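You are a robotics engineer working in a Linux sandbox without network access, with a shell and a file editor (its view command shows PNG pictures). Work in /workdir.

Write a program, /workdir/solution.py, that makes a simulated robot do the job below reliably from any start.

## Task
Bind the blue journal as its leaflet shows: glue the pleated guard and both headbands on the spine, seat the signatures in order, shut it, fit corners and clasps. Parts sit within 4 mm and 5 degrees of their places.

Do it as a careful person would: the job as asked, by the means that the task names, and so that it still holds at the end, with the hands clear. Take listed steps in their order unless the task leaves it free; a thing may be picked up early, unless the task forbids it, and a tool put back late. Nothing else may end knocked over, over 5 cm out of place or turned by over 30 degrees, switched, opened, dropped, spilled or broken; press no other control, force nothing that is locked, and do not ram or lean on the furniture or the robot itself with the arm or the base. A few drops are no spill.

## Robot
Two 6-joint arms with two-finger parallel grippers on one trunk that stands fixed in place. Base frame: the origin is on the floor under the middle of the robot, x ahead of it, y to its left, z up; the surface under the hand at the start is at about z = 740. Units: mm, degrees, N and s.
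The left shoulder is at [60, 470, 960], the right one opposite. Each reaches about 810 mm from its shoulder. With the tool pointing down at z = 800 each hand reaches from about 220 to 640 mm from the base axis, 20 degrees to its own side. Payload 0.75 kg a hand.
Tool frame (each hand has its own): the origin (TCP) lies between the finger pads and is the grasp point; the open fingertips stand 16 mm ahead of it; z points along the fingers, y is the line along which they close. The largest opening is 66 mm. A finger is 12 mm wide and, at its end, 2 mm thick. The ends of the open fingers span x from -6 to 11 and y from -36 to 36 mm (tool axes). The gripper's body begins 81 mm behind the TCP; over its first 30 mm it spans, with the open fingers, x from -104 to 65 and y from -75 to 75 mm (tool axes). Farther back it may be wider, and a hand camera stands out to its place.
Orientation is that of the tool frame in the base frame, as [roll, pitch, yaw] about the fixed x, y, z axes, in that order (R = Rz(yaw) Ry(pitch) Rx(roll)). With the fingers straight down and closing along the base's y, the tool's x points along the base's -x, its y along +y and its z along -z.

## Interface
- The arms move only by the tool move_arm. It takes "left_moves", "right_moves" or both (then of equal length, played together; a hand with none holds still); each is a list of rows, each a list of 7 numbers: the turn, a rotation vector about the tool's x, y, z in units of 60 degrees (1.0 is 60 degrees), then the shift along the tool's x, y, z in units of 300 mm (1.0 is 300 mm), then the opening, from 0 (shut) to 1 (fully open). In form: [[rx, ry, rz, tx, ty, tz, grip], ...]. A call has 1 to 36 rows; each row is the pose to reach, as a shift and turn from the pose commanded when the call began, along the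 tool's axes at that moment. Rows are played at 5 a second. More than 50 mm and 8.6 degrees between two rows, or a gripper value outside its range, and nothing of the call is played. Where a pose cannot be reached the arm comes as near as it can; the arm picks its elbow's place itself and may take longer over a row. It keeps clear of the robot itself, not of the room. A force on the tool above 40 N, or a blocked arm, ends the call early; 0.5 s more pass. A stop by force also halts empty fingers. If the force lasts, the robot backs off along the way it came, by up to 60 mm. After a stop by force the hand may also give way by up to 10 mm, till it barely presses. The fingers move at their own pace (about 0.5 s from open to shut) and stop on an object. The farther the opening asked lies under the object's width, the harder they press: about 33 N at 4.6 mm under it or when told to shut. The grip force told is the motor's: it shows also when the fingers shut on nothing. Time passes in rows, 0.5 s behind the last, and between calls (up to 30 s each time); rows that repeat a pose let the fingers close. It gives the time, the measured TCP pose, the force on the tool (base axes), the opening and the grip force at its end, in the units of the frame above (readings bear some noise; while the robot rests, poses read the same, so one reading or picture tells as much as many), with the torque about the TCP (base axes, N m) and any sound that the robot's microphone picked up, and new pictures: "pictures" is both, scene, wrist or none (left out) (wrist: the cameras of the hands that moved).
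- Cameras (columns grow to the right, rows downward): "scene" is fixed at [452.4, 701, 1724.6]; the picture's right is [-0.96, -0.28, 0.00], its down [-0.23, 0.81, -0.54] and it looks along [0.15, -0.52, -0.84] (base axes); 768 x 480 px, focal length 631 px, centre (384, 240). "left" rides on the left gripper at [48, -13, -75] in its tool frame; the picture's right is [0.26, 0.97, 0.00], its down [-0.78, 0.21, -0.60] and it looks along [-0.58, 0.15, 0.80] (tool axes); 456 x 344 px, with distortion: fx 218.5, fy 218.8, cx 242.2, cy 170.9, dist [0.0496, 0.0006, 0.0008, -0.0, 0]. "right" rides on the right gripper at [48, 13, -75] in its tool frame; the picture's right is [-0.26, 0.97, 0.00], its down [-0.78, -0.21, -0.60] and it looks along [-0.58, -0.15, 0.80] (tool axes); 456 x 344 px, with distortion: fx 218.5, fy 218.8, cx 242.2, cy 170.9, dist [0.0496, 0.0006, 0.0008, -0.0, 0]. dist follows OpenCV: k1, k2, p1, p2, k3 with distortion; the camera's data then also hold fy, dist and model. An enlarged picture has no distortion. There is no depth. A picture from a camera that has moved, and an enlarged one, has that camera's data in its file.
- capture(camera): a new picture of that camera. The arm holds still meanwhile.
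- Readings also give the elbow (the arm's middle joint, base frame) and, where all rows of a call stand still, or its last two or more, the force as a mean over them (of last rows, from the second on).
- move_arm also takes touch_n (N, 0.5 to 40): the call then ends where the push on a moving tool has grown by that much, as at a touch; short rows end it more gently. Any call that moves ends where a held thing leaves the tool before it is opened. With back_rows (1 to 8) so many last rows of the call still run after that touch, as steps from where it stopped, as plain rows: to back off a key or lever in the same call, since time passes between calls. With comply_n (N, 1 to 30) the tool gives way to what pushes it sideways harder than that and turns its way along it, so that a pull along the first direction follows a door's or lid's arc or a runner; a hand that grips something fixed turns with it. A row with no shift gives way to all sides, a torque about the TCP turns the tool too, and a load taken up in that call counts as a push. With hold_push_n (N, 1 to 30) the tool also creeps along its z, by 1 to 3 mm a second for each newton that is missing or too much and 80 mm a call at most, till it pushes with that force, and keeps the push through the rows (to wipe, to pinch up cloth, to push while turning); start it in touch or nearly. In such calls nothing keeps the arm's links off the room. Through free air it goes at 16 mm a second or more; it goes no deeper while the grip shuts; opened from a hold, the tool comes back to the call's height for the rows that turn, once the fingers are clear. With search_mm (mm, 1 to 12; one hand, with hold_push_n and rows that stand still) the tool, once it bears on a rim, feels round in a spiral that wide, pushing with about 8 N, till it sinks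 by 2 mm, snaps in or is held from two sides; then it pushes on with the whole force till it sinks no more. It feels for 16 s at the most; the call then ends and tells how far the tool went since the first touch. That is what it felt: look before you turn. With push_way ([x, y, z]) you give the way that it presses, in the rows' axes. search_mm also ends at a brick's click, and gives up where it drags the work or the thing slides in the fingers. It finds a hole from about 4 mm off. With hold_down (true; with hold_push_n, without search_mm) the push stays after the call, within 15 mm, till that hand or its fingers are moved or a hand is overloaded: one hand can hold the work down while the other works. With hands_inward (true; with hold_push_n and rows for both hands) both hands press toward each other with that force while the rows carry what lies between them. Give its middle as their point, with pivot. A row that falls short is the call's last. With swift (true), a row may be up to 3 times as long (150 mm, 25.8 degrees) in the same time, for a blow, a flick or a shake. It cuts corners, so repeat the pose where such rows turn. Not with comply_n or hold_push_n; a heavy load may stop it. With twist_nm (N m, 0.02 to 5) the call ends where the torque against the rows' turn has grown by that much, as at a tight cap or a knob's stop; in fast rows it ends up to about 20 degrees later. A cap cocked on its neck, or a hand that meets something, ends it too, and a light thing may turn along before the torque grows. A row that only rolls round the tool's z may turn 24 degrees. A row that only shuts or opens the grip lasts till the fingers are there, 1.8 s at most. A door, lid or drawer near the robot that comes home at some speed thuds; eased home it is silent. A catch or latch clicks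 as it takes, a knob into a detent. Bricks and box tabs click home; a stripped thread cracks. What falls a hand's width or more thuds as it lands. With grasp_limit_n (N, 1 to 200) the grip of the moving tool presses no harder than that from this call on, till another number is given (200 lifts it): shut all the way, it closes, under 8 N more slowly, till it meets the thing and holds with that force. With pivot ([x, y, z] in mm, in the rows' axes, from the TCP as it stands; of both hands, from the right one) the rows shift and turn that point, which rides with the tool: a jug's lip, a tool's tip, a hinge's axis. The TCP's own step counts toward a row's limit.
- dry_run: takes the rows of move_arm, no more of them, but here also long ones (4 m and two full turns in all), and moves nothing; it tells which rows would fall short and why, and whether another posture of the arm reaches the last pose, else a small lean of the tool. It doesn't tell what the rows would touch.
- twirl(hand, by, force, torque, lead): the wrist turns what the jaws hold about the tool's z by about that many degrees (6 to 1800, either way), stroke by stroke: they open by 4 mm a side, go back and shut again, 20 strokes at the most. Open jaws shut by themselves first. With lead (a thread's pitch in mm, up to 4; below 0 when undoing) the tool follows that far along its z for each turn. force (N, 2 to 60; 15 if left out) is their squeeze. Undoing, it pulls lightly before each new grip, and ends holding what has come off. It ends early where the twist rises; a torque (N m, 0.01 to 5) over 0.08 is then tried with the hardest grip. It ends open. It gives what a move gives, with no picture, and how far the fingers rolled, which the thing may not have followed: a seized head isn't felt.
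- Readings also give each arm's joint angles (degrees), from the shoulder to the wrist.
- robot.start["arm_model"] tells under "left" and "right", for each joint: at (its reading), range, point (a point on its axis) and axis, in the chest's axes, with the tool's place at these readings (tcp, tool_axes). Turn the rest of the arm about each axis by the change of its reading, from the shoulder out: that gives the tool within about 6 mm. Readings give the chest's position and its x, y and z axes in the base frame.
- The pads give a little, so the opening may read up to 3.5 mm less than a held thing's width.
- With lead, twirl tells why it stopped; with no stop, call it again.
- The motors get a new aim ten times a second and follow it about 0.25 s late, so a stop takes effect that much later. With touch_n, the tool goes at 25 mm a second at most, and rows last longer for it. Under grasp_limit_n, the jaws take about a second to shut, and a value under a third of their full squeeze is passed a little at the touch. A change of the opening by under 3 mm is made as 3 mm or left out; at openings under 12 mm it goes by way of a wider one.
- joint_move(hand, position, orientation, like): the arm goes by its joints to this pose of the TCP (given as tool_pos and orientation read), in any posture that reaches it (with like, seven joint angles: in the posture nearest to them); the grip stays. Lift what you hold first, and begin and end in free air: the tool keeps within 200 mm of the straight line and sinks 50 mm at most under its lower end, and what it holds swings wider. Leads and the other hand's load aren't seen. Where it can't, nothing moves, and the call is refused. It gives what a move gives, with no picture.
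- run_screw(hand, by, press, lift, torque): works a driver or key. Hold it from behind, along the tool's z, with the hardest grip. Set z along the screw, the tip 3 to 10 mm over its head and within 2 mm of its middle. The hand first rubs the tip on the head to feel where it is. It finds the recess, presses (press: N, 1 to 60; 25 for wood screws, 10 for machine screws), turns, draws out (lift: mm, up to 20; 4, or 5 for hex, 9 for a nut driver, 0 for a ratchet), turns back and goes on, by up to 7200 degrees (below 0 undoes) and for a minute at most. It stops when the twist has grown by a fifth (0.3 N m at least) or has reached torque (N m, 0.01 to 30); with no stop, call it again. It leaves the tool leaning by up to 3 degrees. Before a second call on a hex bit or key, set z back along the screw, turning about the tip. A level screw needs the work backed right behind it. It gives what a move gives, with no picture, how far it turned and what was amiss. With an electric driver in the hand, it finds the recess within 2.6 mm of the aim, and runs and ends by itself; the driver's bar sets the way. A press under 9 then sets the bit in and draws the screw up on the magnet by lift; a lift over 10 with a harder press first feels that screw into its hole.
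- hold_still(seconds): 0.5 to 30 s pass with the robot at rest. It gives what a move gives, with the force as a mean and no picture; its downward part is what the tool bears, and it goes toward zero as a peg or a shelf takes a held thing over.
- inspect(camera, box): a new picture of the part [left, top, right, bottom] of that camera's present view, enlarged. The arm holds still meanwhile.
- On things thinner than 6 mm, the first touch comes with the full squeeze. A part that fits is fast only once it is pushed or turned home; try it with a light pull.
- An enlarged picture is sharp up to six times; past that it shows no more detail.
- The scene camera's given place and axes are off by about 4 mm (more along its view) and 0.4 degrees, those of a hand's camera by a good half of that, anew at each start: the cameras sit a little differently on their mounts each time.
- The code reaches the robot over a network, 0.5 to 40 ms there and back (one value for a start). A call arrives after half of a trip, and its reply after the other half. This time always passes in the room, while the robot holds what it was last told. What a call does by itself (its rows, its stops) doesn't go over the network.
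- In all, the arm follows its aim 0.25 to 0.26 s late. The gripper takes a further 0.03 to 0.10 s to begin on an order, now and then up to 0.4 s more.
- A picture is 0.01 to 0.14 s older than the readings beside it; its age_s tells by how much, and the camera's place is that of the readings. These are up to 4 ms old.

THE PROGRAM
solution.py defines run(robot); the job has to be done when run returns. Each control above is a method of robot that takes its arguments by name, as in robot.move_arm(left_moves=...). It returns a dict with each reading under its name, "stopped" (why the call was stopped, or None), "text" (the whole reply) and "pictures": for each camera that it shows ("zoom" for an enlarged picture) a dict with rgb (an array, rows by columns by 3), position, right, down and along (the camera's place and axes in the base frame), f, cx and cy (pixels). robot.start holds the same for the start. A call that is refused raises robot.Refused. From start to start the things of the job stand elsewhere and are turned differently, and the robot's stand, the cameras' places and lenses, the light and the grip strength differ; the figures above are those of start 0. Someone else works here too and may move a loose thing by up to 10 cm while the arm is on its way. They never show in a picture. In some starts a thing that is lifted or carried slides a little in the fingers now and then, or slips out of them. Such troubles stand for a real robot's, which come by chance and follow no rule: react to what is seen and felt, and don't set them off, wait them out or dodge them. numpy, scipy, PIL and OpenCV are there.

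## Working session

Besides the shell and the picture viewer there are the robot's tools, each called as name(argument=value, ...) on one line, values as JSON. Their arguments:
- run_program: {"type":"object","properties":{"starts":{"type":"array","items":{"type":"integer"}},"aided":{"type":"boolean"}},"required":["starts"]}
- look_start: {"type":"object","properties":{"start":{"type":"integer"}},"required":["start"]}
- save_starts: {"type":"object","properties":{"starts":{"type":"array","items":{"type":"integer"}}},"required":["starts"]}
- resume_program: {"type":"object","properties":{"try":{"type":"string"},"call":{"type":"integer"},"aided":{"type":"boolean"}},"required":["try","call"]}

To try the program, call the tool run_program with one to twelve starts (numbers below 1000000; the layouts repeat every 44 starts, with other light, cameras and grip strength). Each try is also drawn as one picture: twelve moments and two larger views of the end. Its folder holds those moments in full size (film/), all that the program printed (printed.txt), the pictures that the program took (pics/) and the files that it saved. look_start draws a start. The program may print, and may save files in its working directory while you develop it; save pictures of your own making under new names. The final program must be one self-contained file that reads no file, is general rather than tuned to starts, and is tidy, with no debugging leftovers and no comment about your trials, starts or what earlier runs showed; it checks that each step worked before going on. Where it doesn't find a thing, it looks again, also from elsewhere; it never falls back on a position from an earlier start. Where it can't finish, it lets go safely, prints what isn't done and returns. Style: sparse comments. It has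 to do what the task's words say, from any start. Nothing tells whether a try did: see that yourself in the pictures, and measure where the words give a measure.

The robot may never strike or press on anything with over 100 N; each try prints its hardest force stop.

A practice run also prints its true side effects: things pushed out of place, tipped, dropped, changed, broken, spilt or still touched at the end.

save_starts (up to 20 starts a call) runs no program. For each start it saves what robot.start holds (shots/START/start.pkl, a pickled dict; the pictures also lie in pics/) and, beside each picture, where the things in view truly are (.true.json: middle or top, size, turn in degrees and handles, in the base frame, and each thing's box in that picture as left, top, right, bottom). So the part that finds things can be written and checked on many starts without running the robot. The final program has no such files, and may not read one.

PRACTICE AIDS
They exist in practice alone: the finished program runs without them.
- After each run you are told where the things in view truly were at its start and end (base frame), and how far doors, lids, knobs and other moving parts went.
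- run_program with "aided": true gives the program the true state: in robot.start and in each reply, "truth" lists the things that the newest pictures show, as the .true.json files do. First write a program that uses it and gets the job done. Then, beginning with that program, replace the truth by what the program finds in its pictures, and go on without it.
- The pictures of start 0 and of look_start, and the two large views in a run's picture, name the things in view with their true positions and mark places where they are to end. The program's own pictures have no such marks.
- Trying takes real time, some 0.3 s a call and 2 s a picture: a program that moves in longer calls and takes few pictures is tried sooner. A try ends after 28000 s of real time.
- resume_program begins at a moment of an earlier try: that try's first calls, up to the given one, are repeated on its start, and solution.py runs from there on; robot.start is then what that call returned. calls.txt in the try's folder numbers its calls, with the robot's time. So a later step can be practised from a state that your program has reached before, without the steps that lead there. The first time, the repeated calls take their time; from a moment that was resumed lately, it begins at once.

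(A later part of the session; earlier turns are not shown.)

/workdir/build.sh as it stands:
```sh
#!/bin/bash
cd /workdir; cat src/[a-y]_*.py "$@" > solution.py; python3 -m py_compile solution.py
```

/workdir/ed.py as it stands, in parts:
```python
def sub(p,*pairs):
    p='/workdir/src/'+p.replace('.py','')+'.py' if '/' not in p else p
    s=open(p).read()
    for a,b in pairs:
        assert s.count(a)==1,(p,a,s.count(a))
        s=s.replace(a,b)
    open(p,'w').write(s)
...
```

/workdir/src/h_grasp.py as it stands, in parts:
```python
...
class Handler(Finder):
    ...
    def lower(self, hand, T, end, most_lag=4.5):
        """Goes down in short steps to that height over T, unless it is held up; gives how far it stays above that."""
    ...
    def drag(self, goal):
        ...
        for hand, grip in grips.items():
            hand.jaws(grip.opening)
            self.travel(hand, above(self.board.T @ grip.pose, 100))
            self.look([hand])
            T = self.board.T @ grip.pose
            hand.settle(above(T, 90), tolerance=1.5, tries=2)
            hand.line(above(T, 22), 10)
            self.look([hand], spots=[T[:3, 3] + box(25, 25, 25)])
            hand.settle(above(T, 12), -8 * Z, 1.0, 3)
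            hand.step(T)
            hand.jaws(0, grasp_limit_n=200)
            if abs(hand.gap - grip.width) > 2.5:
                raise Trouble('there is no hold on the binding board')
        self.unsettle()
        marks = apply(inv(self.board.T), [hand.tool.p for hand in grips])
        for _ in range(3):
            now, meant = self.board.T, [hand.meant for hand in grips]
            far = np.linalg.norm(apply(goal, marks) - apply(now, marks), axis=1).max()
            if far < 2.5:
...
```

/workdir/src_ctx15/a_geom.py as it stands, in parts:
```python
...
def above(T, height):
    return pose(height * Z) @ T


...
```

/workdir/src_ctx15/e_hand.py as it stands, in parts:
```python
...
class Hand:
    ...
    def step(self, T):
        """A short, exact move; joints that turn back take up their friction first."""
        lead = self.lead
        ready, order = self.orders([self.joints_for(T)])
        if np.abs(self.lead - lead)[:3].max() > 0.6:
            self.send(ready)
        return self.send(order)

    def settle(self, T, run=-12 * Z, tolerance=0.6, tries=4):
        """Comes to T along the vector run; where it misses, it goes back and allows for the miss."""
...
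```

```bash
cd /workdir && for s in 1115 1121; do ./lg $s 'GONE|parts|lead .*clasp|second .*clasp|== 1[23]|take.*clasp' 200 | awk '!/lead|second/ || $3>0.45' | cut -c1-330; echo; done; python3 final.py && cp solution.py solution_070.py && ./build.sh dbg.py
```

```text
== 1 tidying the parts call 19 clock 13 cpu 4
  lead 9 0.76 [-31.9 -222.2] clasp [-46.7 -212.4 -14.2] y118 T0
  lead 10 0.79 [-46.9 -194.0] clasp [-46.8 -212.5 -14.2] y118 T0
  lead 18 0.68 [-90.3 -197.4] clasp [-95.9 -200.7 -14.2] y94 T0
  parts pleated guard [110.4 -176.4 -16.4] y87 T0; clasp [-46.8 -212.5 -14.2] y118 T0; headband [2.0 -368.7 -18.1] y150 T0; headband [77.1 -272.0 -18.1] y72 T0; clasp [-95.9 -200.7 -14.2] y94 T0;
  GONE share=0.14 n=91.50 what=clasp est=[332.2 -210.4 759.8][0 0] true=[341.0 -206.0 760.0]y117T0
== 12 shutting the back board call 964 clock 1141 cpu 158
== 13 a clasp call 983 clock 1175 cpu 160
  lead 295 0.80 [-46.9 -194.1] clasp [-43.9 -211.4 -14.2] y118 T0
  take end=[0.3 0.8 0.5 0.2 -0.1 -0.2] gap=58.10 what=clasp est=[335.8 -206.7 759.5][0 0] true=[341.0 -206.0 760.0]y117T0
  take end=[0.6 -0.7 0 -0.1 0.2 -0.3] gap=57.80 what=clasp est=[285.6 -195.9 759.6][0 0] true=[290.0 -194.0 760.0]y-86T0

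== 1 tidying the parts call 19 clock 13 cpu 4
  lead 7 0.77 [-143.9 -199.7] clasp [-143.7 -198.3 -14.2] y85 T0
  lead 9 0.73 [-90.4 -196.4] clasp [-93.0 -197.9 -14.2] y94 T0
  parts pleated guard [24.4 -185.9 -16.4] y92 T0; headband [-64.0 -372.7 -18.1] y176 T0; clasp [-143.7 -198.3 -14.2] y85 T0; headband [10.8 -269.2 -18.1] y150 T0; clasp [-93.0 -197.9 -14.2] y94 T0;
  GONE share=0.17 n=172.50 what=clasp est=[272.4 -196.9 759.8][0 0] true=[270.0 -197.0 760.0]y-86T0
== 12 shutting the back board call 810 clock 934 cpu 114
== 13 a clasp call 829 clock 968 cpu 116
  lead 252 0.75 [-92.0 -198.8] clasp [-95.0 -199.9 -14.2] y94 T0
  take end=[0.8 0.1 0.5 -0.2 0 -0.3] gap=57.80 what=clasp est=[271.5 -198.9 759.9][0 0] true=[270.0 -197.0 760.0]y-85T0
  take end=[0.6 -0.1 0.2 0 0 -0.2] gap=57.80 what=clasp est=[220.2 -199.0 759.8][0 0] true=[220.0 -198.0 760.0]y-95T0

2311 lines, longest 148
```

run_program(starts=[1123,1124,1125,1126,1127,1128,1129,1130,1131,1132,1133,1134], aided=true)

```text
start 1123: the program ran to its end; ended at 1510 s after 1254 calls; force stops 0; side effects: none; picture: runs/071_start1123/film.png
truly, at the start (base frame, mm): pleated guard middle [568.0, -114.0, 757.0], turned 104.0 degrees; striped headband middle [477.0, -308.0, 756.0], turned 21.0 degrees; striped headband middle [527.0, -318.0, 756.0], turned 99.0 degrees; red tabbed signature middle [542.0, 339.0, 800.0], turned -90.0 degrees; yellow tabbed signature middle [542.0, 263.0, 800.0], turned -90.0 degrees; green tabbed signature middle [542.0, 415.0, 800.0], turned -90.0 degrees; blue tabbed signature middle [542.0, 301.0, 800.0], turned -90.0 degrees; purple tabbed signature middle [542.0, 377.0, 800.0], turned -90.0 degrees; brass corner middle [491.0, -220.0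, 776.0], turned -90.0 degrees; brass corner middle [423.0, -220.0, 776.0], turned 90.0 degrees; brass corner middle [491.0, -280.0, 776.0], turned -90.0 degrees; brass corner middle [423.0, -280.0, 776.0], turned 90.0 degrees; brass clasp middle [457.0, -135.0, 760.0], turned -86.0 degrees; brass clasp middle [407.0, -135.0, 760.0], turned -95.0 degrees; case front board middle [552.0, 144.0, 772.0], turned to -0.0 degrees (shut 90.0, open 0.0); case back board middle [552.0, -14.0, 772.0], turned to -0.0 degrees (shut 90.0, open 0.0)
truly, at the end (base frame, mm): pleated guard middle [554.0, 60.0, 783.0], turned -90.0 degrees; striped headband middle [474.0, 58.0, 782.0], turned -90.0 degrees; red tabbed signature middle [554.0, 76.0, 829.0], turned -90.0 degrees; yellow tabbed signature middle [553.0, 69.0, 829.0], turned -90.0 degrees; green tabbed signature middle [554.0, 62.0, 829.0], turned -90.0 degrees; blue tabbed signature middle [554.0, 52.0, 829.0], turned -90.0 degrees; purple tabbed signature middle [554.0, 45.0, 829.0], turned -90.0 degrees; brass corner middle [479.0, 83.0, 874.0], turned 91.0 degrees; brass corner middle [629.0, 85.0, 874.0], turned -89.0 degrees; brass corner middle [479.0, 35.0, 874.0], turned 91.0 degrees; brass corner middle [629.0, 37.0, 874.0], turned -90.0 degrees; brass clasp middle [586.0, 62.0, 879.0], turned 91.0 degrees; brass clasp middle [522.0, 61.0, 879.0], turned 90.0 degrees; case front board middle [554.0, 85.0, 830.0], turned to 90.5 degrees (shut 90.0, open 0.0); case back board middle [554.0, 36.0, 830.0], turned to 90.4 degrees (shut 90.0, open 0.0); nozzle glue bottle middle [620.0, -274.0, 813.0], turned -90.0 degrees
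truly, parts that move: case front board turns from 90 (shut) to 0 (open) degrees: -0 at the start, -0 to 90.5 on the way, 90.5 at the end; case back board turns from 90 (shut) to 0 (open) degrees: -0 at the start, -0 to 91.5 on the way, 90.4 at the end
The journal is bound.

start 1124: the program ran to its end; ended at 1597 s after 1336 calls; force stops 0; side effects: none; picture: runs/071_start1124/film.png
truly, at the start (base frame, mm): pleated guard middle [577.0, -170.0, 757.0], turned -88.0 degrees; striped headband middle [685.0, -299.0, 753.0], turned -175.0 degrees; striped headband middle [522.0, -241.0, 756.0], turned 159.0 degrees; red tabbed signature middle [542.0, 289.0, 800.0], turned -90.0 degrees; yellow tabbed signature middle [542.0, 213.0, 800.0], turned -90.0 degrees; green tabbed signature middle [542.0, 365.0, 800.0], turned -90.0 degrees; blue tabbed signature middle [542.0, 251.0, 800.0], turned -90.0 degrees; purple tabbed signature middle [542.0, 327.0, 800.0], turned -90.0 degrees; brass corner middle [492.0, -270.0, 776.0], turned -90.0 degrees; brass corner middle [423.0, -270.0, 776.0], turned 90.0 degrees; brass corner middle [492.0, -330.0, 776.0], turned -90.0 degrees; brass corner middle [423.0, -330.0, 776.0], turned 90.0 degrees; brass clasp middle [457.0, -185.0, 760.0], turned -86.0 degrees; brass clasp middle [407.0, -185.0, 760.0], turned -95.0 degrees; case back board middle [552.0, -64.0, 772.0], turned to -0.0 degrees (shut 90.0, open 0.0); nozzle glue bottle middle [617.0, -320.0, 813.0], turned -90.0 degrees
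truly, at the end (base frame, mm): pleated guard middle [551.0, 12.0, 783.0], turned -90.0 degrees; striped headband middle [470.0, 11.0, 782.0], turned -90.0 degrees; red tabbed signature middle [550.0, 27.0, 829.0], turned -90.0 degrees; yellow tabbed signature middle [550.0, 20.0, 829.0], turned -90.0 degrees; green tabbed signature middle [551.0, 12.0, 829.0], turned -90.0 degrees; blue tabbed signature middle [550.0, 5.0, 829.0], turned -90.0 degrees; purple tabbed signature middle [550.0, -2.0, 829.0], turned -90.0 degrees; brass corner middle [476.0, 38.0, 874.0], turned 90.0 degrees; brass corner middle [626.0, 38.0, 874.0], turned -90.0 degrees; brass corner middle [626.0, -11.0, 874.0], turned -90.0 degrees; brass corner middle [475.0, -12.0, 874.0], turned 90.0 degrees; brass clasp middle [583.0, 13.0, 879.0], turned 90.0 degrees; brass clasp middle [519.0, 14.0, 879.0], turned 90.0 degrees; case front board middle [551.0, 38.0, 830.0], turned to 90.0 degrees (shut 90.0, open 0.0)
truly, parts that move: case back board turns from 90 (shut) to 0 (open) degrees: -0 at the start, -0 to 90.9 on the way, 90.5 at the end; case front board turns from 90 (shut) to 0 (open) degrees: -0 at the start, -0 to 90.5 on the way, 90 at the end
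The journal is bound.

start 1125: the program ran to its end; ended at 1473 s after 1235 calls; force stops 0; side effects: none; picture: runs/071_start1125/film.png
truly, at the start (base frame, mm): pleated guard middle [325.0, 27.0, 754.0], turned 2.0 degrees; striped headband middle [464.0, -310.0, 756.0], turned -146.0 degrees; striped headband middle [489.0, -200.0, 756.0], turned -9.0 degrees; red tabbed signature middle [492.0, 339.0, 800.0], turned -90.0 degrees; yellow tabbed signature middle [492.0, 263.0, 800.0], turned -90.0 degrees; green tabbed signature middle [492.0, 415.0, 800.0], turned -90.0 degrees; blue tabbed signature middle [492.0, 301.0, 800.0], turned -90.0 degrees; purple tabbed signature middle [492.0, 377.0, 800.0], turned -90.0 degrees; brass corner middle [442.0, -220.0, 776.0], turned -90.0 degrees; brass corner middle [373.0, -220.0, 776.0], turned 90.0 degrees; brass corner middle [442.0, -280.0, 776.0], turned -90.0 degrees; brass corner middle [373.0, -280.0, 776.0], turned 90.0 degrees; brass clasp middle [489.0, -133.0, 760.0], turned -102.0 degrees; brass clasp middle [401.0, -131.0, 760.0], turned 155.0 degrees; case back board middle [502.0, -14.0, 772.0], turned to -0.0 degrees (shut 90.0, open 0.0); blue journal case middle [502.0, 65.0, 772.0], turned -90.0 degrees
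truly, at the end (base frame, mm): pleated guard middle [503.0, 62.0, 783.0], turned -89.0 degrees; striped headband middle [422.0, 60.0, 782.0], turned -88.0 degrees; red tabbed signature middle [502.0, 78.0, 829.0], turned -89.0 degrees; yellow tabbed signature middle [503.0, 69.0, 829.0], turned -89.0 degrees; green tabbed signature middle [502.0, 63.0, 829.0], turned -89.0 degrees; blue tabbed signature middle [503.0, 57.0, 829.0], turned -89.0 degrees; purple tabbed signature middle [504.0, 45.0, 829.0], turned -89.0 degrees; brass corner middle [425.0, 84.0, 874.0], turned 92.0 degrees; brass corner middle [576.0, 89.0, 874.0], turned -88.0 degrees; brass corner middle [577.0, 39.0, 874.0], turned -88.0 degrees; brass corner middle [426.0, 36.0, 874.0], turned 92.0 degrees; brass clasp middle [533.0, 64.0, 879.0], turned 92.0 degrees; brass clasp middle [470.0, 62.0, 879.0], turned -88.0 degrees; nozzle glue bottle middle [567.0, -271.0, 813.0], turned -90.0 degrees; case front board middle [501.0, 87.0, 830.0], turned to 90.1 degrees (shut 90.0, open 0.0); case back board middle [502.0, 37.0, 830.0], turned to 90.2 degrees (shut 90.0, open 0.0)
truly, parts that move: case back board turns from 90 (shut) to 0 (open) degrees: -0 at the start, -0 to 90.3 on the way, 90.2 at the end; case front board turns from 90 (shut) to 0 (open) degrees: -0 at the start, -0 to 90.3 on the way, 90.1 at the end
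The journal is bound.

start 1126: the program ran to its end; ended at 1540 s after 1321 calls; force stops 0; side effects: none; picture: runs/071_start1126/film.png
truly, at the start (base frame, mm): pleated guard middle [477.0, -70.0, 757.0], turned -88.0 degrees; striped headband middle [570.0, -162.0, 756.0], turned -80.0 degrees; striped headband middle [441.0, -210.0, 756.0], turned 55.0 degrees; red tabbed signature middle [442.0, 389.0, 800.0], turned -90.0 degrees; yellow tabbed signature middle [442.0, 313.0, 800.0], turned -90.0 degrees; green tabbed signature middle [442.0, 465.0, 800.0], turned -90.0 degrees; blue tabbed signature middle [442.0, 351.0, 800.0], turned -90.0 degrees; purple tabbed signature middle [442.0, 427.0, 800.0], turned -90.0 degrees; brass corner middle [391.0, -170.0, 776.0], turned -90.0 degrees; brass corner middle [323.0, -170.0, 776.0], turned 90.0 degrees; brass corner middle [391.0, -230.0, 776.0], turned -90.0 degrees; brass corner middle [323.0, -230.0, 776.0], turned 90.0 degrees; brass clasp middle [357.0, -85.0, 760.0], turned -86.0 degrees; brass clasp middle [297.0, -102.0, 756.0], turned 135.0 degrees; case back board middle [452.0, 36.0, 772.0], turned to -0.0 degrees (shut 90.0, open 0.0); nozzle glue bottle middle [517.0, -220.0, 813.0], turned -90.0 degrees
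truly, at the end (base frame, mm): pleated guard middle [452.0, 111.0, 783.0], turned -89.0 degrees; striped headband middle [371.0, 108.0, 782.0], turned -89.0 degrees; red tabbed signature middle [451.0, 125.0, 829.0], turned -89.0 degrees; yellow tabbed signature middle [451.0, 118.0, 829.0], turned -89.0 degrees; green tabbed signature middle [452.0, 110.0, 829.0], turned -89.0 degrees; blue tabbed signature middle [451.0, 103.0, 829.0], turned -89.0 degrees; purple tabbed signature middle [452.0, 96.0, 829.0], turned -89.0 degrees; brass corner middle [377.0, 134.0, 874.0], turned 91.0 degrees; brass corner middle [528.0, 137.0, 874.0], turned -89.0 degrees; brass corner middle [529.0, 88.0, 874.0], turned -88.0 degrees; brass corner middle [377.0, 85.0, 874.0], turned 91.0 degrees; brass clasp middle [420.0, 111.0, 879.0], turned 91.0 degrees; brass clasp middle [483.0, 112.0, 879.0], turned 91.0 degrees; nozzle glue bottle middle [518.0, -222.0, 813.0], turned -90.0 degrees; case front board middle [451.0, 136.0, 830.0], turned to 89.7 degrees (shut 90.0, open 0.0); case back board middle [453.0, 86.0, 830.0], turned to 90.4 degrees (shut 90.0, open 0.0)
truly, parts that move: case back board turns from 90 (shut) to 0 (open) degrees: -0 at the start, -0 to 90.9 on the way, 90.4 at the end; case front board turns from 90 (shut) to 0 (open) degrees: -0 at the start, -0 to 90.4 on the way, 89.7 at the end
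The journal is bound.

start 1127: the program ran to its end; ended at 1389 s after 1193 calls; force stops 0; side effects: none; picture: runs/071_start1127/film.png
truly, at the start (base frame, mm): pleated guard middle [527.0, -70.0, 757.0], turned -88.0 degrees; striped headband middle [489.0, -141.0, 756.0], turned -107.0 degrees; striped headband middle [518.0, -202.0, 756.0], turned -97.0 degrees; red tabbed signature middle [492.0, 389.0, 800.0], turned -90.0 degrees; yellow tabbed signature middle [492.0, 313.0, 800.0], turned -90.0 degrees; green tabbed signature middle [492.0, 465.0, 800.0], turned -90.0 degrees; blue tabbed signature middle [492.0, 351.0, 800.0], turned -90.0 degrees; purple tabbed signature middle [492.0, 427.0, 800.0], turned -90.0 degrees; brass corner middle [441.0, -170.0, 776.0], turned -90.0 degrees; brass corner middle [373.0, -170.0, 776.0], turned 90.0 degrees; brass corner middle [441.0, -230.0, 776.0], turned -90.0 degrees; brass corner middle [373.0, -230.0, 776.0], turned 90.0 degrees; brass clasp middle [407.0, -85.0, 760.0], turned -86.0 degrees; brass clasp middle [357.0, -85.0, 760.0], turned -95.0 degrees; case back board middle [502.0, 36.0, 772.0], turned to -0.0 degrees (shut 90.0, open 0.0); nozzle glue bottle middle [567.0, -220.0, 813.0], turned -90.0 degrees
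truly, at the end (base frame, mm): red tabbed signature middle [503.0, 131.0, 829.0], turned -89.0 degrees; yellow tabbed signature middle [504.0, 124.0, 829.0], turned -89.0 degrees; green tabbed signature middle [504.0, 116.0, 829.0], turned -89.0 degrees; blue tabbed signature middle [505.0, 109.0, 829.0], turned -89.0 degrees; purple tabbed signature middle [504.0, 102.0, 829.0], turned -89.0 degrees; brass corner middle [428.0, 138.0, 874.0], turned 91.0 degrees; brass corner middle [579.0, 141.0, 874.0], turned -88.0 degrees; brass corner middle [580.0, 92.0, 874.0], turned -89.0 degrees; brass corner middle [428.0, 88.0, 874.0], turned 92.0 degrees; brass clasp middle [536.0, 116.0, 879.0], turned 92.0 degrees; brass clasp middle [472.0, 115.0, 879.0], turned 91.0 degrees; case front board middle [503.0, 139.0, 830.0], turned to 89.8 degrees (shut 90.0, open 0.0); nozzle glue bottle middle [570.0, -221.0, 813.0], turned -90.0 degrees; case back board middle [505.0, 90.0, 830.0], turned to 90.4 degrees (shut 90.0, open 0.0); binding board middle [484.0, 114.0, 767.0], turned -90.0 degrees; black collar middle [595.0, -465.0, 746.0], turned -90.0 degrees
truly, parts that move: case back board turns from 90 (shut) to 0 (open) degrees: -0 at the start, -0 to 90.5 on the way, 90.4 at the end; case front board turns from 90 (shut) to 0 (open) degrees: -0 at the start, -0 to 90.6 on the way, 89.8 at the end
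The journal is bound.

start 1128: the program ran to its end; ended at 1649 s after 1402 calls; force stops 0; side effects: none; picture: runs/071_start1128/film.png
truly, at the start (base frame, mm): pleated guard middle [680.0, -150.0, 756.0], turned 175.0 degrees; striped headband middle [433.0, -365.0, 756.0], turned 38.0 degrees; striped headband middle [700.0, -281.0, 748.0], turned -92.0 degrees; red tabbed signature middle [542.0, 289.0, 800.0], turned -90.0 degrees; yellow tabbed signature middle [542.0, 213.0, 800.0], turned -90.0 degrees; green tabbed signature middle [542.0, 365.0, 800.0], turned -90.0 degrees; blue tabbed signature middle [542.0, 251.0, 800.0], turned -90.0 degrees; purple tabbed signature middle [542.0, 327.0, 800.0], turned -90.0 degrees; brass corner middle [491.0, -270.0, 776.0], turned -90.0 degrees; brass corner middle [423.0, -270.0, 776.0], turned 90.0 degrees; brass corner middle [491.0, -330.0, 776.0], turned -90.0 degrees; brass corner middle [423.0, -330.0, 776.0], turned 90.0 degrees; brass clasp middle [466.0, -188.0, 760.0], turned 104.0 degrees; brass clasp middle [407.0, -185.0, 760.0], turned -95.0 degrees; case back board middle [552.0, -64.0, 772.0], turned to -0.0 degrees (shut 90.0, open 0.0); blue journal case middle [552.0, 15.0, 772.0], turned -90.0 degrees
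truly, at the end (base frame, mm): yellow tabbed signature middle [554.0, 23.0, 829.0], turned -90.0 degrees; green tabbed signature middle [554.0, 15.0, 829.0], turned -90.0 degrees; blue tabbed signature middle [554.0, 8.0, 829.0], turned -90.0 degrees; purple tabbed signature middle [554.0, 0.0, 829.0], turned -90.0 degrees; brass corner middle [477.0, 39.0, 874.0], turned 91.0 degrees; brass corner middle [628.0, 40.0, 874.0], turned -90.0 degrees; brass corner middle [628.0, -9.0, 874.0], turned -90.0 degrees; brass corner middle [478.0, -10.0, 874.0], turned 90.0 degrees; brass clasp middle [584.0, 17.0, 879.0], turned -90.0 degrees; brass clasp middle [520.0, 16.0, 879.0], turned 90.0 degrees; nozzle glue bottle middle [620.0, -320.0, 813.0], turned -90.0 degrees; case front board middle [553.0, 40.0, 830.0], turned to 90.0 degrees (shut 90.0, open 0.0)
truly, parts that move: case back board turns from 90 (shut) to 0 (open) degrees: -0 at the start, -0 to 91.5 on the way, 90.5 at the end; case front board turns from 90 (shut) to 0 (open) degrees: -0 at the start, -0 to 90.1 on the way, 90 at the end
The journal is bound.

start 1129: the program ran to its end; ended at 1513 s after 1315 calls; force stops 0; side effects: none; picture: runs/071_start1129/film.png
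truly, at the start (base frame, mm): pleated guard middle [477.0, -70.0, 757.0], turned -88.0 degrees; striped headband middle [449.0, -215.0, 756.0], turned 102.0 degrees; striped headband middle [358.0, -200.0, 756.0], turned -98.0 degrees; red tabbed signature middle [442.0, 389.0, 800.0], turned -90.0 degrees; yellow tabbed signature middle [442.0, 313.0, 800.0], turned -90.0 degrees; green tabbed signature middle [442.0, 465.0, 800.0], turned -90.0 degrees; blue tabbed signature middle [442.0, 351.0, 800.0], turned -90.0 degrees; purple tabbed signature middle [442.0, 427.0, 800.0], turned -90.0 degrees; brass corner middle [391.0, -170.0, 776.0], turned -90.0 degrees; brass corner middle [323.0, -170.0, 776.0], turned 90.0 degrees; brass corner middle [391.0, -230.0, 776.0], turned -90.0 degrees; brass corner middle [323.0, -230.0, 776.0], turned 90.0 degrees; brass clasp middle [357.0, -85.0, 760.0], turned -86.0 degrees; brass clasp middle [307.0, -85.0, 760.0], turned -95.0 degrees; case back board middle [452.0, 36.0, 772.0], turned to -0.0 degrees (shut 90.0, open 0.0); case front board middle [452.0, 194.0, 772.0], turned to -0.0 degrees (shut 90.0, open 0.0)
truly, at the end (base frame, mm): pleated guard middle [452.0, 116.0, 783.0], turned -89.0 degrees; striped headband middle [371.0, 114.0, 782.0], turned 91.0 degrees; red tabbed signature middle [451.0, 131.0, 829.0], turned -89.0 degrees; yellow tabbed signature middle [451.0, 125.0, 829.0], turned -89.0 degrees; green tabbed signature middle [451.0, 119.0, 829.0], turned -89.0 degrees; blue tabbed signature middle [451.0, 109.0, 829.0], turned -89.0 degrees; purple tabbed signature middle [451.0, 102.0, 829.0], turned -89.0 degrees; brass corner middle [375.0, 140.0, 874.0], turned 92.0 degrees; brass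 corner middle [527.0, 143.0, 874.0], turned -89.0 degrees; brass corner middle [527.0, 94.0, 874.0], turned -89.0 degrees; brass corner middle [376.0, 91.0, 874.0], turned 92.0 degrees; brass clasp middle [484.0, 117.0, 879.0], turned 91.0 degrees; brass clasp middle [420.0, 117.0, 879.0], turned 91.0 degrees; case front board middle [451.0, 142.0, 830.0], turned to 90.0 degrees (shut 90.0, open 0.0); nozzle glue bottle middle [518.0, -219.0, 813.0], turned -76.0 degrees; case back board middle [452.0, 92.0, 830.0], turned to 90.3 degrees (shut 90.0, open 0.0)
truly, parts that move: case back board turns from 90 (shut) to 0 (open) degrees: -0 at the start, -0 to 90.8 on the way, 90.3 at the end; case front board turns from 90 (shut) to 0 (open) degrees: -0 at the start, -0 to 90.4 on the way, 90 at the end
The journal is bound.

start 1130: the program ran to its end; ended at 1408 s after 1245 calls; force stops 0; side effects: none; picture: runs/071_start1130/film.png
truly, at the start (base frame, mm): pleated guard middle [517.0, -51.0, 757.0], turned -88.0 degrees; striped headband middle [396.0, -142.0, 756.0], turned -23.0 degrees; striped headband middle [450.0, -238.0, 756.0], turned -74.0 degrees; red tabbed signature middle [442.0, 389.0, 800.0], turned -90.0 degrees; yellow tabbed signature middle [442.0, 313.0, 800.0], turned -90.0 degrees; green tabbed signature middle [442.0, 465.0, 800.0], turned -90.0 degrees; blue tabbed signature middle [442.0, 351.0, 800.0], turned -90.0 degrees; purple tabbed signature middle [442.0, 427.0, 800.0], turned -90.0 degrees; brass corner middle [391.0, -170.0, 776.0], turned -90.0 degrees; brass corner middle [323.0, -170.0, 776.0], turned 90.0 degrees; brass corner middle [391.0, -230.0, 776.0], turned -90.0 degrees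; brass corner middle [323.0, -230.0, 776.0], turned 90.0 degrees; brass clasp middle [357.0, -85.0, 760.0], turned -86.0 degrees; brass clasp middle [307.0, -85.0, 760.0], turned -95.0 degrees; case back board middle [452.0, 36.0, 772.0], turned to -0.0 degrees (shut 90.0, open 0.0); case front board middle [452.0, 194.0, 772.0], turned to -0.0 degrees (shut 90.0, open 0.0)
truly, at the end (base frame, mm): brass corner middle [527.0, 138.0, 874.0], turned -88.0 degrees; case front board middle [452.0, 136.0, 830.0], turned to 89.7 degrees (shut 90.0, open 0.0); nozzle glue bottle middle [518.0, -222.0, 813.0], turned -90.0 degrees; binding board middle [432.0, 113.0, 767.0], turned -90.0 degrees; black collar middle [545.0, -465.0, 746.0], turned -90.0 degrees; wing nut middle [577.0, -420.0, 751.0], turned -10.0 degrees; black collar middle [610.0, -465.0, 746.0], turned -90.0 degrees; red journal middle [615.0, -545.0, 801.0], turned -180.0 degrees
truly, parts that move: case back board turns from 90 (shut) to 0 (open) degrees: -0 at the start, -0 to 90.7 on the way, 90.4 at the end; case front board turns from 90 (shut) to 0 (open) degrees: -0 at the start, -0 to 90.3 on the way, 89.7 at the end
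The journal is bound.

start 1131: the program ran to its end; ended at 1505 s after 1311 calls; force stops 0; side effects: none; picture: runs/071_start1131/film.png
truly, at the start (base frame, mm): pleated guard middle [527.0, -120.0, 757.0], turned -88.0 degrees; striped headband middle [331.0, -331.0, 744.0], turned -50.0 degrees; striped headband middle [496.0, -333.0, 753.0], turned 98.0 degrees; red tabbed signature middle [492.0, 339.0, 800.0], turned -90.0 degrees; yellow tabbed signature middle [492.0, 263.0, 800.0], turned -90.0 degrees; green tabbed signature middle [492.0, 415.0, 800.0], turned -90.0 degrees; blue tabbed signature middle [492.0, 301.0, 800.0], turned -90.0 degrees; purple tabbed signature middle [492.0, 377.0, 800.0], turned -90.0 degrees; brass corner middle [442.0, -220.0, 776.0], turned -90.0 degrees; brass corner middle [373.0, -220.0, 776.0], turned 90.0 degrees; brass corner middle [442.0, -280.0, 776.0], turned -90.0 degrees; brass corner middle [373.0, -280.0, 776.0], turned 90.0 degrees; brass clasp middle [407.0, -135.0, 760.0], turned -86.0 degrees; brass clasp middle [357.0, -135.0, 760.0], turned -95.0 degrees; case back board middle [502.0, -14.0, 772.0], turned to -0.0 degrees (shut 90.0, open 0.0); blue journal case middle [502.0, 65.0, 772.0], turned -90.0 degrees
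truly, at the end (base frame, mm): red tabbed signature middle [499.0, 78.0, 829.0], turned -89.0 degrees; yellow tabbed signature middle [500.0, 70.0, 829.0], turned -89.0 degrees; green tabbed signature middle [500.0, 63.0, 829.0], turned -89.0 degrees; blue tabbed signature middle [501.0, 56.0, 829.0], turned -89.0 degrees; purple tabbed signature middle [501.0, 48.0, 829.0], turned -89.0 degrees; brass corner middle [574.0, 90.0, 874.0], turned -89.0 degrees; brass corner middle [423.0, 86.0, 874.0], turned 92.0 degrees; brass corner middle [426.0, 35.0, 874.0], turned 92.0 degrees; brass corner middle [575.0, 39.0, 874.0], turned -89.0 degrees; brass clasp middle [468.0, 62.0, 879.0], turned 91.0 degrees; brass clasp middle [532.0, 64.0, 879.0], turned 92.0 degrees; nozzle glue bottle middle [567.0, -271.0, 813.0], turned -90.0 degrees; case front board middle [500.0, 88.0, 830.0], turned to 89.7 degrees (shut 90.0, open 0.0); case back board middle [501.0, 38.0, 830.0], turned to 90.0 degrees (shut 90.0, open 0.0); binding board middle [482.0, 64.0, 767.0], turned -90.0 degrees; black collar middle [595.0, -515.0, 746.0], turned -90.0 degrees
truly, parts that move: case back board turns from 90 (shut) to 0 (open) degrees: -0 at the start, -0 to 90.2 on the way, 90 at the end; case front board turns from 90 (shut) to 0 (open) degrees: -0 at the start, -0 to 90.6 on the way, 89.7 at the end
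The journal is bound.

start 1132: the program ran to its end; ended at 1478 s after 1276 calls; force stops 1, the hardest at 40 N; side effects: none; picture: runs/071_start1132/film.png
truly, at the start (base frame, mm): pleated guard middle [477.0, -20.0, 757.0], turned -88.0 degrees; striped headband middle [408.0, -156.0, 756.0], turned 9.0 degrees; striped headband middle [507.0, -116.0, 756.0], turned 45.0 degrees; red tabbed signature middle [442.0, 439.0, 800.0], turned -90.0 degrees; yellow tabbed signature middle [442.0, 363.0, 800.0], turned -90.0 degrees; green tabbed signature middle [442.0, 515.0, 800.0], turned -90.0 degrees; blue tabbed signature middle [442.0, 401.0, 800.0], turned -90.0 degrees; purple tabbed signature middle [442.0, 477.0, 800.0], turned -90.0 degrees; brass corner middle [392.0, -120.0, 776.0], turned -90.0 degrees; brass corner middle [323.0, -120.0, 776.0], turned 90.0 degrees; brass corner middle [392.0, -180.0, 776.0], turned -90.0 degrees; brass corner middle [323.0, -180.0, 776.0], turned 90.0 degrees; brass clasp middle [357.0, -35.0, 760.0], turned -86.0 degrees; brass clasp middle [300.0, -33.0, 756.0], turned -173.0 degrees; nozzle glue bottle middle [517.0, -170.0, 813.0], turned -90.0 degrees; case back board middle [452.0, 86.0, 772.0], turned to -0.0 degrees (shut 90.0, open 0.0)
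truly, at the end (base frame, mm): pleated guard middle [453.0, 161.0, 783.0], turned 91.0 degrees; striped headband middle [372.0, 159.0, 782.0], turned 91.0 degrees; red tabbed signature middle [452.0, 178.0, 829.0], turned -89.0 degrees; yellow tabbed signature middle [453.0, 168.0, 829.0], turned -89.0 degrees; green tabbed signature middle [453.0, 161.0, 829.0], turned -89.0 degrees; blue tabbed signature middle [453.0, 154.0, 829.0], turned -89.0 degrees; purple tabbed signature middle [454.0, 147.0, 829.0], turned -89.0 degrees; brass corner middle [375.0, 183.0, 874.0], turned 92.0 degrees; brass corner middle [527.0, 187.0, 874.0], turned -88.0 degrees; brass corner middle [528.0, 138.0, 874.0], turned -88.0 degrees; brass corner middle [377.0, 134.0, 874.0], turned 91.0 degrees; brass clasp middle [484.0, 161.0, 879.0], turned 91.0 degrees; brass clasp middle [419.0, 160.0, 879.0], turned -89.0 degrees; case front board middle [451.0, 185.0, 830.0], turned to 90.0 degrees (shut 90.0, open 0.0); case back board middle [452.0, 136.0, 830.0], turned to 90.1 degrees (shut 90.0, open 0.0); nozzle glue bottle middle [518.0, -173.0, 813.0], turned -90.0 degrees
truly, parts that move: case back board turns from 90 (shut) to 0 (open) degrees: -0 at the start, -0 to 90.1 on the way, 90.1 at the end; case front board turns from 90 (shut) to 0 (open) degrees: -0 at the start, -0 to 90.5 on the way, 90 at the end
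The journal is bound.

start 1133: the program ran to its end; ended at 1654 s after 1372 calls; force stops 0; side effects: none; picture: runs/071_start1133/film.png
truly, at the start (base frame, mm): pleated guard middle [310.0, 111.0, 757.0], turned -15.0 degrees; striped headband middle [464.0, -162.0, 756.0], turned -50.0 degrees; striped headband middle [581.0, -146.0, 754.0], turned 44.0 degrees; red tabbed signature middle [442.0, 439.0, 800.0], turned -90.0 degrees; yellow tabbed signature middle [442.0, 363.0, 800.0], turned -90.0 degrees; green tabbed signature middle [442.0, 515.0, 800.0], turned -90.0 degrees; blue tabbed signature middle [442.0, 401.0, 800.0], turned -90.0 degrees; purple tabbed signature middle [442.0, 477.0, 800.0], turned -90.0 degrees; brass corner middle [391.0, -120.0, 776.0], turned -90.0 degrees; brass corner middle [323.0, -120.0, 776.0], turned 90.0 degrees; brass corner middle [391.0, -180.0, 776.0], turned -90.0 degrees; brass corner middle [323.0, -180.0, 776.0], turned 90.0 degrees; brass clasp middle [357.0, -35.0, 760.0], turned -86.0 degrees; brass clasp middle [307.0, -35.0, 760.0], turned -95.0 degrees; case back board middle [452.0, 86.0, 772.0], turned to -0.0 degrees (shut 90.0, open 0.0); nozzle glue bottle middle [517.0, -170.0, 813.0], turned -90.0 degrees
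truly, at the end (base frame, mm): pleated guard middle [454.0, 161.0, 783.0], turned 91.0 degrees; striped headband middle [373.0, 159.0, 782.0], turned 91.0 degrees; red tabbed signature middle [453.0, 177.0, 829.0], turned -89.0 degrees; yellow tabbed signature middle [453.0, 170.0, 829.0], turned -89.0 degrees; green tabbed signature middle [453.0, 163.0, 829.0], turned -89.0 degrees; blue tabbed signature middle [454.0, 156.0, 829.0], turned -89.0 degrees; purple tabbed signature middle [454.0, 146.0, 829.0], turned -89.0 degrees; brass corner middle [378.0, 185.0, 874.0], turned 91.0 degrees; brass corner middle [529.0, 187.0, 874.0], turned -89.0 degrees; brass corner middle [530.0, 138.0, 874.0], turned -89.0 degrees; brass corner middle [379.0, 135.0, 874.0], turned 91.0 degrees; brass clasp middle [485.0, 161.0, 879.0], turned 91.0 degrees; brass clasp middle [422.0, 161.0, 879.0], turned 91.0 degrees; case front board middle [453.0, 186.0, 830.0], turned to 89.9 degrees (shut 90.0, open 0.0); case back board middle [454.0, 136.0, 830.0], turned to 90.2 degrees (shut 90.0, open 0.0); nozzle glue bottle middle [519.0, -170.0, 813.0], turned -90.0 degrees
truly, parts that move: case back board turns from 90 (shut) to 0 (open) degrees: -0 at the start, -0.3 to 90.3 on the way, 90.2 at the end; case front board turns from 90 (shut) to 0 (open) degrees: -0 at the start, -0 to 91.8 on the way, 89.9 at the end
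The journal is bound.

start 1134: the program ran to its end; ended at 1487 s after 1256 calls; force stops 0; side effects: none; picture: runs/071_start1134/film.png
truly, at the start (base frame, mm): pleated guard middle [477.0, -120.0, 757.0], turned -88.0 degrees; striped headband middle [281.0, -331.0, 748.0], turned -45.0 degrees; striped headband middle [571.0, -257.0, 756.0], turned 14.0 degrees; red tabbed signature middle [442.0, 339.0, 800.0], turned -90.0 degrees; yellow tabbed signature middle [442.0, 263.0, 800.0], turned -90.0 degrees; green tabbed signature middle [442.0, 415.0, 800.0], turned -90.0 degrees; blue tabbed signature middle [442.0, 301.0, 800.0], turned -90.0 degrees; purple tabbed signature middle [442.0, 377.0, 800.0], turned -90.0 degrees; brass corner middle [391.0, -220.0, 776.0], turned -90.0 degrees; brass corner middle [323.0, -220.0, 776.0], turned 90.0 degrees; brass corner middle [391.0, -280.0, 776.0], turned -90.0 degrees; brass corner middle [323.0, -280.0, 776.0], turned 90.0 degrees; brass clasp middle [357.0, -135.0, 760.0], turned -86.0 degrees; brass clasp middle [307.0, -135.0, 760.0], turned -95.0 degrees; nozzle glue bottle middle [517.0, -270.0, 813.0], turned -90.0 degrees; case back board middle [452.0, -14.0, 772.0], turned to -0.0 degrees (shut 90.0, open 0.0)
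truly, at the end (base frame, mm): red tabbed signature middle [451.0, 79.0, 829.0], turned -89.0 degrees; yellow tabbed signature middle [451.0, 72.0, 829.0], turned -89.0 degrees; green tabbed signature middle [452.0, 66.0, 829.0], turned -89.0 degrees; blue tabbed signature middle [451.0, 56.0, 829.0], turned -89.0 degrees; purple tabbed signature middle [451.0, 49.0, 829.0], turned -89.0 degrees; brass corner middle [377.0, 86.0, 874.0], turned 91.0 degrees; brass corner middle [527.0, 90.0, 874.0], turned -89.0 degrees; brass corner middle [528.0, 41.0, 874.0], turned -89.0 degrees; brass corner middle [376.0, 38.0, 874.0], turned 91.0 degrees; brass clasp middle [486.0, 64.0, 879.0], turned 91.0 degrees; brass clasp middle [421.0, 64.0, 879.0], turned 91.0 degrees; nozzle glue bottle middle [518.0, -272.0, 813.0], turned -90.0 degrees; case front board middle [452.0, 88.0, 830.0], turned to 90.2 degrees (shut 90.0, open 0.0); case back board middle [453.0, 39.0, 830.0], turned to 90.5 degrees (shut 90.0, open 0.0); binding board middle [432.0, 63.0, 767.0], turned -90.0 degrees; black collar middle [545.0, -515.0, 746.0], turned -90.0 degrees
truly, parts that move: case back board turns from 90 (shut) to 0 (open) degrees: -0 at the start, -0 to 90.7 on the way, 90.5 at the end; case front board turns from 90 (shut) to 0 (open) degrees: -0 at the start, -0 to 90.6 on the way, 90.2 at the end
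The journal is bound.
```

```bash
cd /workdir; python3 t70.py 071 | cut -c5-; for s in $(seq 1123 1134); do echo "# $s: blocked $(./lg $s 'seat miss' | grep -vc 'aside=-0.60')" $(./lg $s 'Trouble|GONE|>> ' 130 | sed 's/ est=.*//' | tr '\n' ';'); done
```

```text
start1123 G .0,.0 z9 B(out) 0.3,-1.1 cov 90.5 90.4 | S .2,1.6T3 -.9,1.8T3 .0,2.0T3 -.1,-.8 -.2,-.6 | C .0,1.6 .0,1.4 | K max 0.8 n4 z[100, 105]
start1124 G -.0,-1.0 z9 B(out) 1.3,-1.9 1.3,-0.1 cov 90.0 | S -1.0,-.4 -1.0,-.2 -.0,-1.0 -1.1,-.8 -1.1,-.6 | C -.0,-.1 -.0,1.1 | K max 1.7 n4 z[100, 105]
start1125 G 1.5,-.0 z9 B(out) -0.2,0.2 cov 90.1 90.2 | S 1.0,1.6T3 1.7,-.2 .5,1.0T1 1.4,2.2T3 2.0,-2.7T3 | C -.5,1.1 .5,.9 | K max 1.8 n4 z[100, 105]
start1126 G -.5,.0 z9 B(out) 0.8,-0.6 1.8,-1.4 cov 89.7 90.4 | S -1.2,-.4 -1.4,-.2 -.5,-1.0 -1.7,-.8 -.8,-.6 | C -.5,.6 -1.5,.4 | K max 1.5 n4 z[100, 105]
start1127 G -.5,.0 z9 B(out) 1.8,0.2 1.8,-1.2 cov 89.8 90.4 | S -1.1,2.6T3 -.3,2.8T3 -.5,2.0T3 .4,2.2T3 -.8,2.4T3 | C -.5,1.3 -.5,1.7 | K max 2.5 n4 z[100, 105]
start1128 G .8,-.0 z9 B(out) 2.1,-0.7 0.5,0.7 cov 90.0 | S .9,1.6T3 .9,.8T2 .8,-.0 .8,.2 .7,-.6 | C -1.2,1.7 -1.2,1.3 | K max 1.5 n4 z[100, 105]
start1129 G .5,-1.0 z9 B(out) 0.8,-1.4 1.8,-0.6 cov 90.0 90.3 | S -.2,-.4 -.3,.8T1 -.5,2.0T3 -.7,-.8 -.8,-.6 | C .5,-.6 .5,.6 | K max 1.5 n4 z[100, 105]
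start1130 G 1.7,-.0 z9 B(out) -0.3,-0.6 2.0,-0.4 cov 89.7 90.4 | S 2.2,2.5T3 1.9,.7T1 1.7,1.9T2 .5,.2 1.2,.4 | C -.3,-.0 -.3,1.1 | K max 2.6 n4 z[100, 105]
start1131 G .5,-.0 z9 B(out) 0.8,-0.3 cov 89.7 90.0 | S -1.1,.6 -.3,-.2 -.5,.0 .3,.2 .1,-.6 | C -.5,-.1 -.5,.1 | K max 2.5 n4 z[100, 105]
start1132 G 1.5,1.0 z9 B(out) 2.8,-0.3 -0.2,1.2 cov 90.0 90.1 | S 1.0,3.6T3 1.7,.8 1.5,1.0 1.3,1.2 2.1,1.3 | C .5,.1 -.5,.9 | K max 1.8 n4 z[100, 105]
start1133 G .5,-.0 z9 B(out) 0.8,-0.5 cov 89.9 90.2 | S -.2,1.6T3 -.3,1.8T3 -.5,2.0T3 .4,2.2T3 .2,-.6 | C -.5,-.6 .5,.6 | K max 1.6 n4 z[100, 105]
start1134 G -.5,.0 z9 B(out) 1.8,0.2 2.8,-0.2 cov 90.2 90.5 | S -1.2,1.6T2 -1.3,1.8T1 -.4,3.0T3 -1.7,.2 -1.8,.4 | C 1.5,.3 .5,1.7 | K max 2.7 n4 z[100, 105]
# 1123: blocked 0
# 1124: blocked 0
# 1125: blocked 0 GONE share=0 n=139.50 what=headband; GONE share=0.05 n=123 what=headband;
# 1126: blocked 0
# 1127: blocked 0
# 1128: blocked 2 Trouble: the pleated guard cannot be set down there;
# 1129: blocked 0
# 1130: blocked 2
# 1131: blocked 0 Trouble: the purple signature does not sit right;
# 1132: blocked 2 >> 95 joint_move stopped (left hand): the force on the tool passed its limit at 40 N;Trouble: the left arm was stopped: stopped (left hand): the force on the tool passed its limit at 40 N;
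# 1133: blocked 0
# 1134: blocked 0
```

```bash
cd /workdir && ./lg 1132 '.' 210 '== 1 ' '== 3 ' | grep -vE '^  (lead|second|plan)' | head -30; sed -n 88,98p runs/071_start1132/calls.txt | cut -c1-220; echo; ./lg 1128 '.' 200 '== 1 ' '== 2 ' | grep -B9 -A12 'cannot be set' | grep -vE '^  (lead|second|look)'
```

```text
== 1 tidying the parts call 19 clock 13 cpu 3
  loc 2 right 0.83 2240 [12.5 6.3 0.8 0 0.6 2.5]
  look2 0.83 | tool [12.0 6.7 0.9 -0.1 0.5 2.5]
  look6 0.77 | tool [0.6 -0.9 0.8 -0.2 0.1 0.2]
  look9 0.75 | tool [3.3 0.2 0.9 0.1 0.1 -0.2]
  look12 0.78 | tool [-0.1 1.5 -0.4 -0.2 0.2 0] | clasp 0.76 [-0.7 0.6 0 0 0 -0.3]
  look14 0.78 | tool [-0.4 0.4 -0.1 0 0 0.1] | clasp 0.72 [-0.5 -0.8 -0.1 0 0.1 0]
  take end=[-0.5 -1.1 0.2 -0.3 0.2 0.1] gap=57.80 what=clasp est=[312.3 -27.2 754.9][0.1 -7.8] true=[299.0 -33.0 756.0]y-173T8
  look16 0.75 | tool [-0.2 -0.1 0.5 -0.5 0.2 0.2] | clasp 0.86 [-1.5 -0.1 -0.4 -0.5 -0.2 -0.5]
  down 7:0.5,-0.1,-0.3 4:0.4,-0.7,0.4 1:0.3,-0.8,-0.2 -2:0.5,-0.9,2.7
  lower miss=[0.5 -0.9 0.7 0.3 0.1 0] what=clasp est=[467.2 -167.2 760.5][0.3 0] true=[452.0 -175.0 761.0]y-120T1
  opened [-0.3 0 0.1 -0.1 0.1 0]
  look18 0.74 | tool [0 0 -0.1 0 0.1 0.1] | clasp 0.86 [0 -0.5 0 0 0 -0.4]
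  parts pleated guard [24.3 -185.7 -16.4] y92 T0; headband [54.1 -281.5 -18.1] y45 T0; headband [-45.0 -321.5 -18.1] y9 T0; clasp [0 -340.5 -14.1] y60 T0; clasp [-95.7 -200.0 -14.2] y94 T0;
== 2 laying out guard and headbands call 68 clock 75 cpu 17
  look19 0.81 | tool [0.1 -0.1 0.1 0.1 0 0.1]
  look21 0.83 | tool [0.4 0.2 0.5 -0.1 0.3 -0.1]
  look22 0.74 | tool [-0.7 1.4 0.4 0 -0.1 0.1]
  look24 0.66 | tool [-0.9 -0.7 0 0.1 -0.1 -0.1]
  >> 95 joint_move stopped (left hand): the force on the tool passed its limit at 40 N
  at check:761 < send:745 < step:824 < drag:1752 < _dragging:2400 < station:1882
Trouble: the left arm was stopped: stopped (left hand): the force on the tool passed its limit at 40 N
  opened [-0.1 0.3 0.2 0.1 0 0.3]
  find what=binding board share=0.75 p=[464.0 174.0 774.0] yaw=0.57
  find what=case share=0.85 p=[463.6 173.5 774.0] yaw=0.54
== 2 laying out guard and headbands call 111 clock 125 cpu 21
  look26 0.8 | tool [-0.3 -0.1 0.3 -0.1 -0.1 0.1]
  look28 0.84 | tool [1.2 0.7 0.2 -0.1 0.2 0]
  look29 0.72 | tool [0.5 0.8 0.3 0.1 0 0]
  look31 0.69 | tool [-0.2 0.4 -0.4 -0.1 0 0]
88 101.5 s joint_move
89 103.6 s move_arm
90 103.6 s inspect
91 103.7 s inspect
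92 105.0 s move_arm
93 105.8 s joint_move
94 106.5 s joint_move
95 107.5 s joint_move
96 107.5 s inspect
97 108.3 s joint_move
98 110.2 s move_arm
```

```bash
cd /workdir && ./lg 1128 '.' 200 | grep -B9 -A14 'cannot be set' | grep -vE '^  (lead|second|look)'; ./lg 1131 'seat|Trouble' 200 | tail -6
```

```text
  plan what=pleated guard n=0 twist=28
  plan what=pleated guard n=28 twist=-28 cost=46.88 awk=34.70 slants=[50.0 50.0] at=[-55.0 0 13.0] open=66
  take end=[-1.8 -1.6 -2.4 -0.2 0.5 -0.1] gap=36.70 what=guard
  down 7:0.4,0.7,1.1 4:0.9,1.2,1.0 1:2.8,1.1,3.7 -2:3.6,1.0,6.5
  lower miss=[3.7 1.0 4.5 1.0 0.2 -1.0] what=guard est=[469.4 -302.2 763.0][1.0 0.2] true=[472.0 -301.0 763.0]y149T1
  at set_down:1686 < rearrange:1735 < <genexpr>:1898 < ready:1898 < lay_out:1918
Trouble: the pleated guard cannot be set down there
  find what=binding board share=0.82 p=[434.7 -52.7 774.0] yaw=0.16
  find what=case share=0.90 p=[434.5 -54.5 774.0] yaw=0.13
== 2 laying out guard and headbands call 146 clock 200 cpu 49
  seat miss=[0.6 -0.2 3.1 -0.2 -0.1 -0.4] astray=0.31 aside=-0.60 what=signature est=[386.0 -12.6 834.0][-0.3 -0.3] true=[387.0 -12.0 837.0]y-89T4
  seated share=0.79 mm=5 degrees=5.16 d=[-5.4 0.1 5.1 -0.1 5.1 -0.9] what=signature est=[384.1 -12.5 835.9][-0.2 4.9] true=[388.0 -12.0 836.0]y-89T5
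  at seat:2157
Trouble: the purple signature does not sit right
  seat miss=[-0.9 -0.7 2.9 0.1 -0.2 -0.4] astray=-0.24 aside=-0.60 what=signature est=[384.9 -14.6 833.8][-0.1 -0.3] true=[388.0 -13.0 834.0]y-89T0
  seated share=0.78 mm=1.83 degrees=1.59 d=[-2.5 -1.5 0.1 -0.2 1.3 -0.8] what=signature est=[383.6 -15.0 831.0][-0.4 1.2] true=[388.0 -13.0 829.0]y-89T0
```

```bash
cd /workdir && cat > e24.py <<'EOF'
from ed import *
sub('h_grasp',("""            hand.settle(above(T, 12), -8 * Z, 1.0, 3)
            hand.step(T)
""","""            hand.settle(above(T, 12), -8 * Z, 1.0, 3)
            self.lower(hand, T, 0, 9)
"""))
EOF
grep -c "self.lower(hand, T, 0, 9)" src/h_grasp.py || python3 e24.py; grep -n -A3 "above(T, 12), -8" src/h_grasp.py; ./build.sh dbg.py; ls runs | tail -2
```

```text
0
319:            hand.settle(above(T, 12), -8 * Z, 1.0, 3)
320-            self.lower(hand, T, 0, 9)
321-            hand.jaws(0, grasp_limit_n=200)
322-            if abs(hand.gap - grip.width) > 2.5:
071_start1133
071_start1134
```

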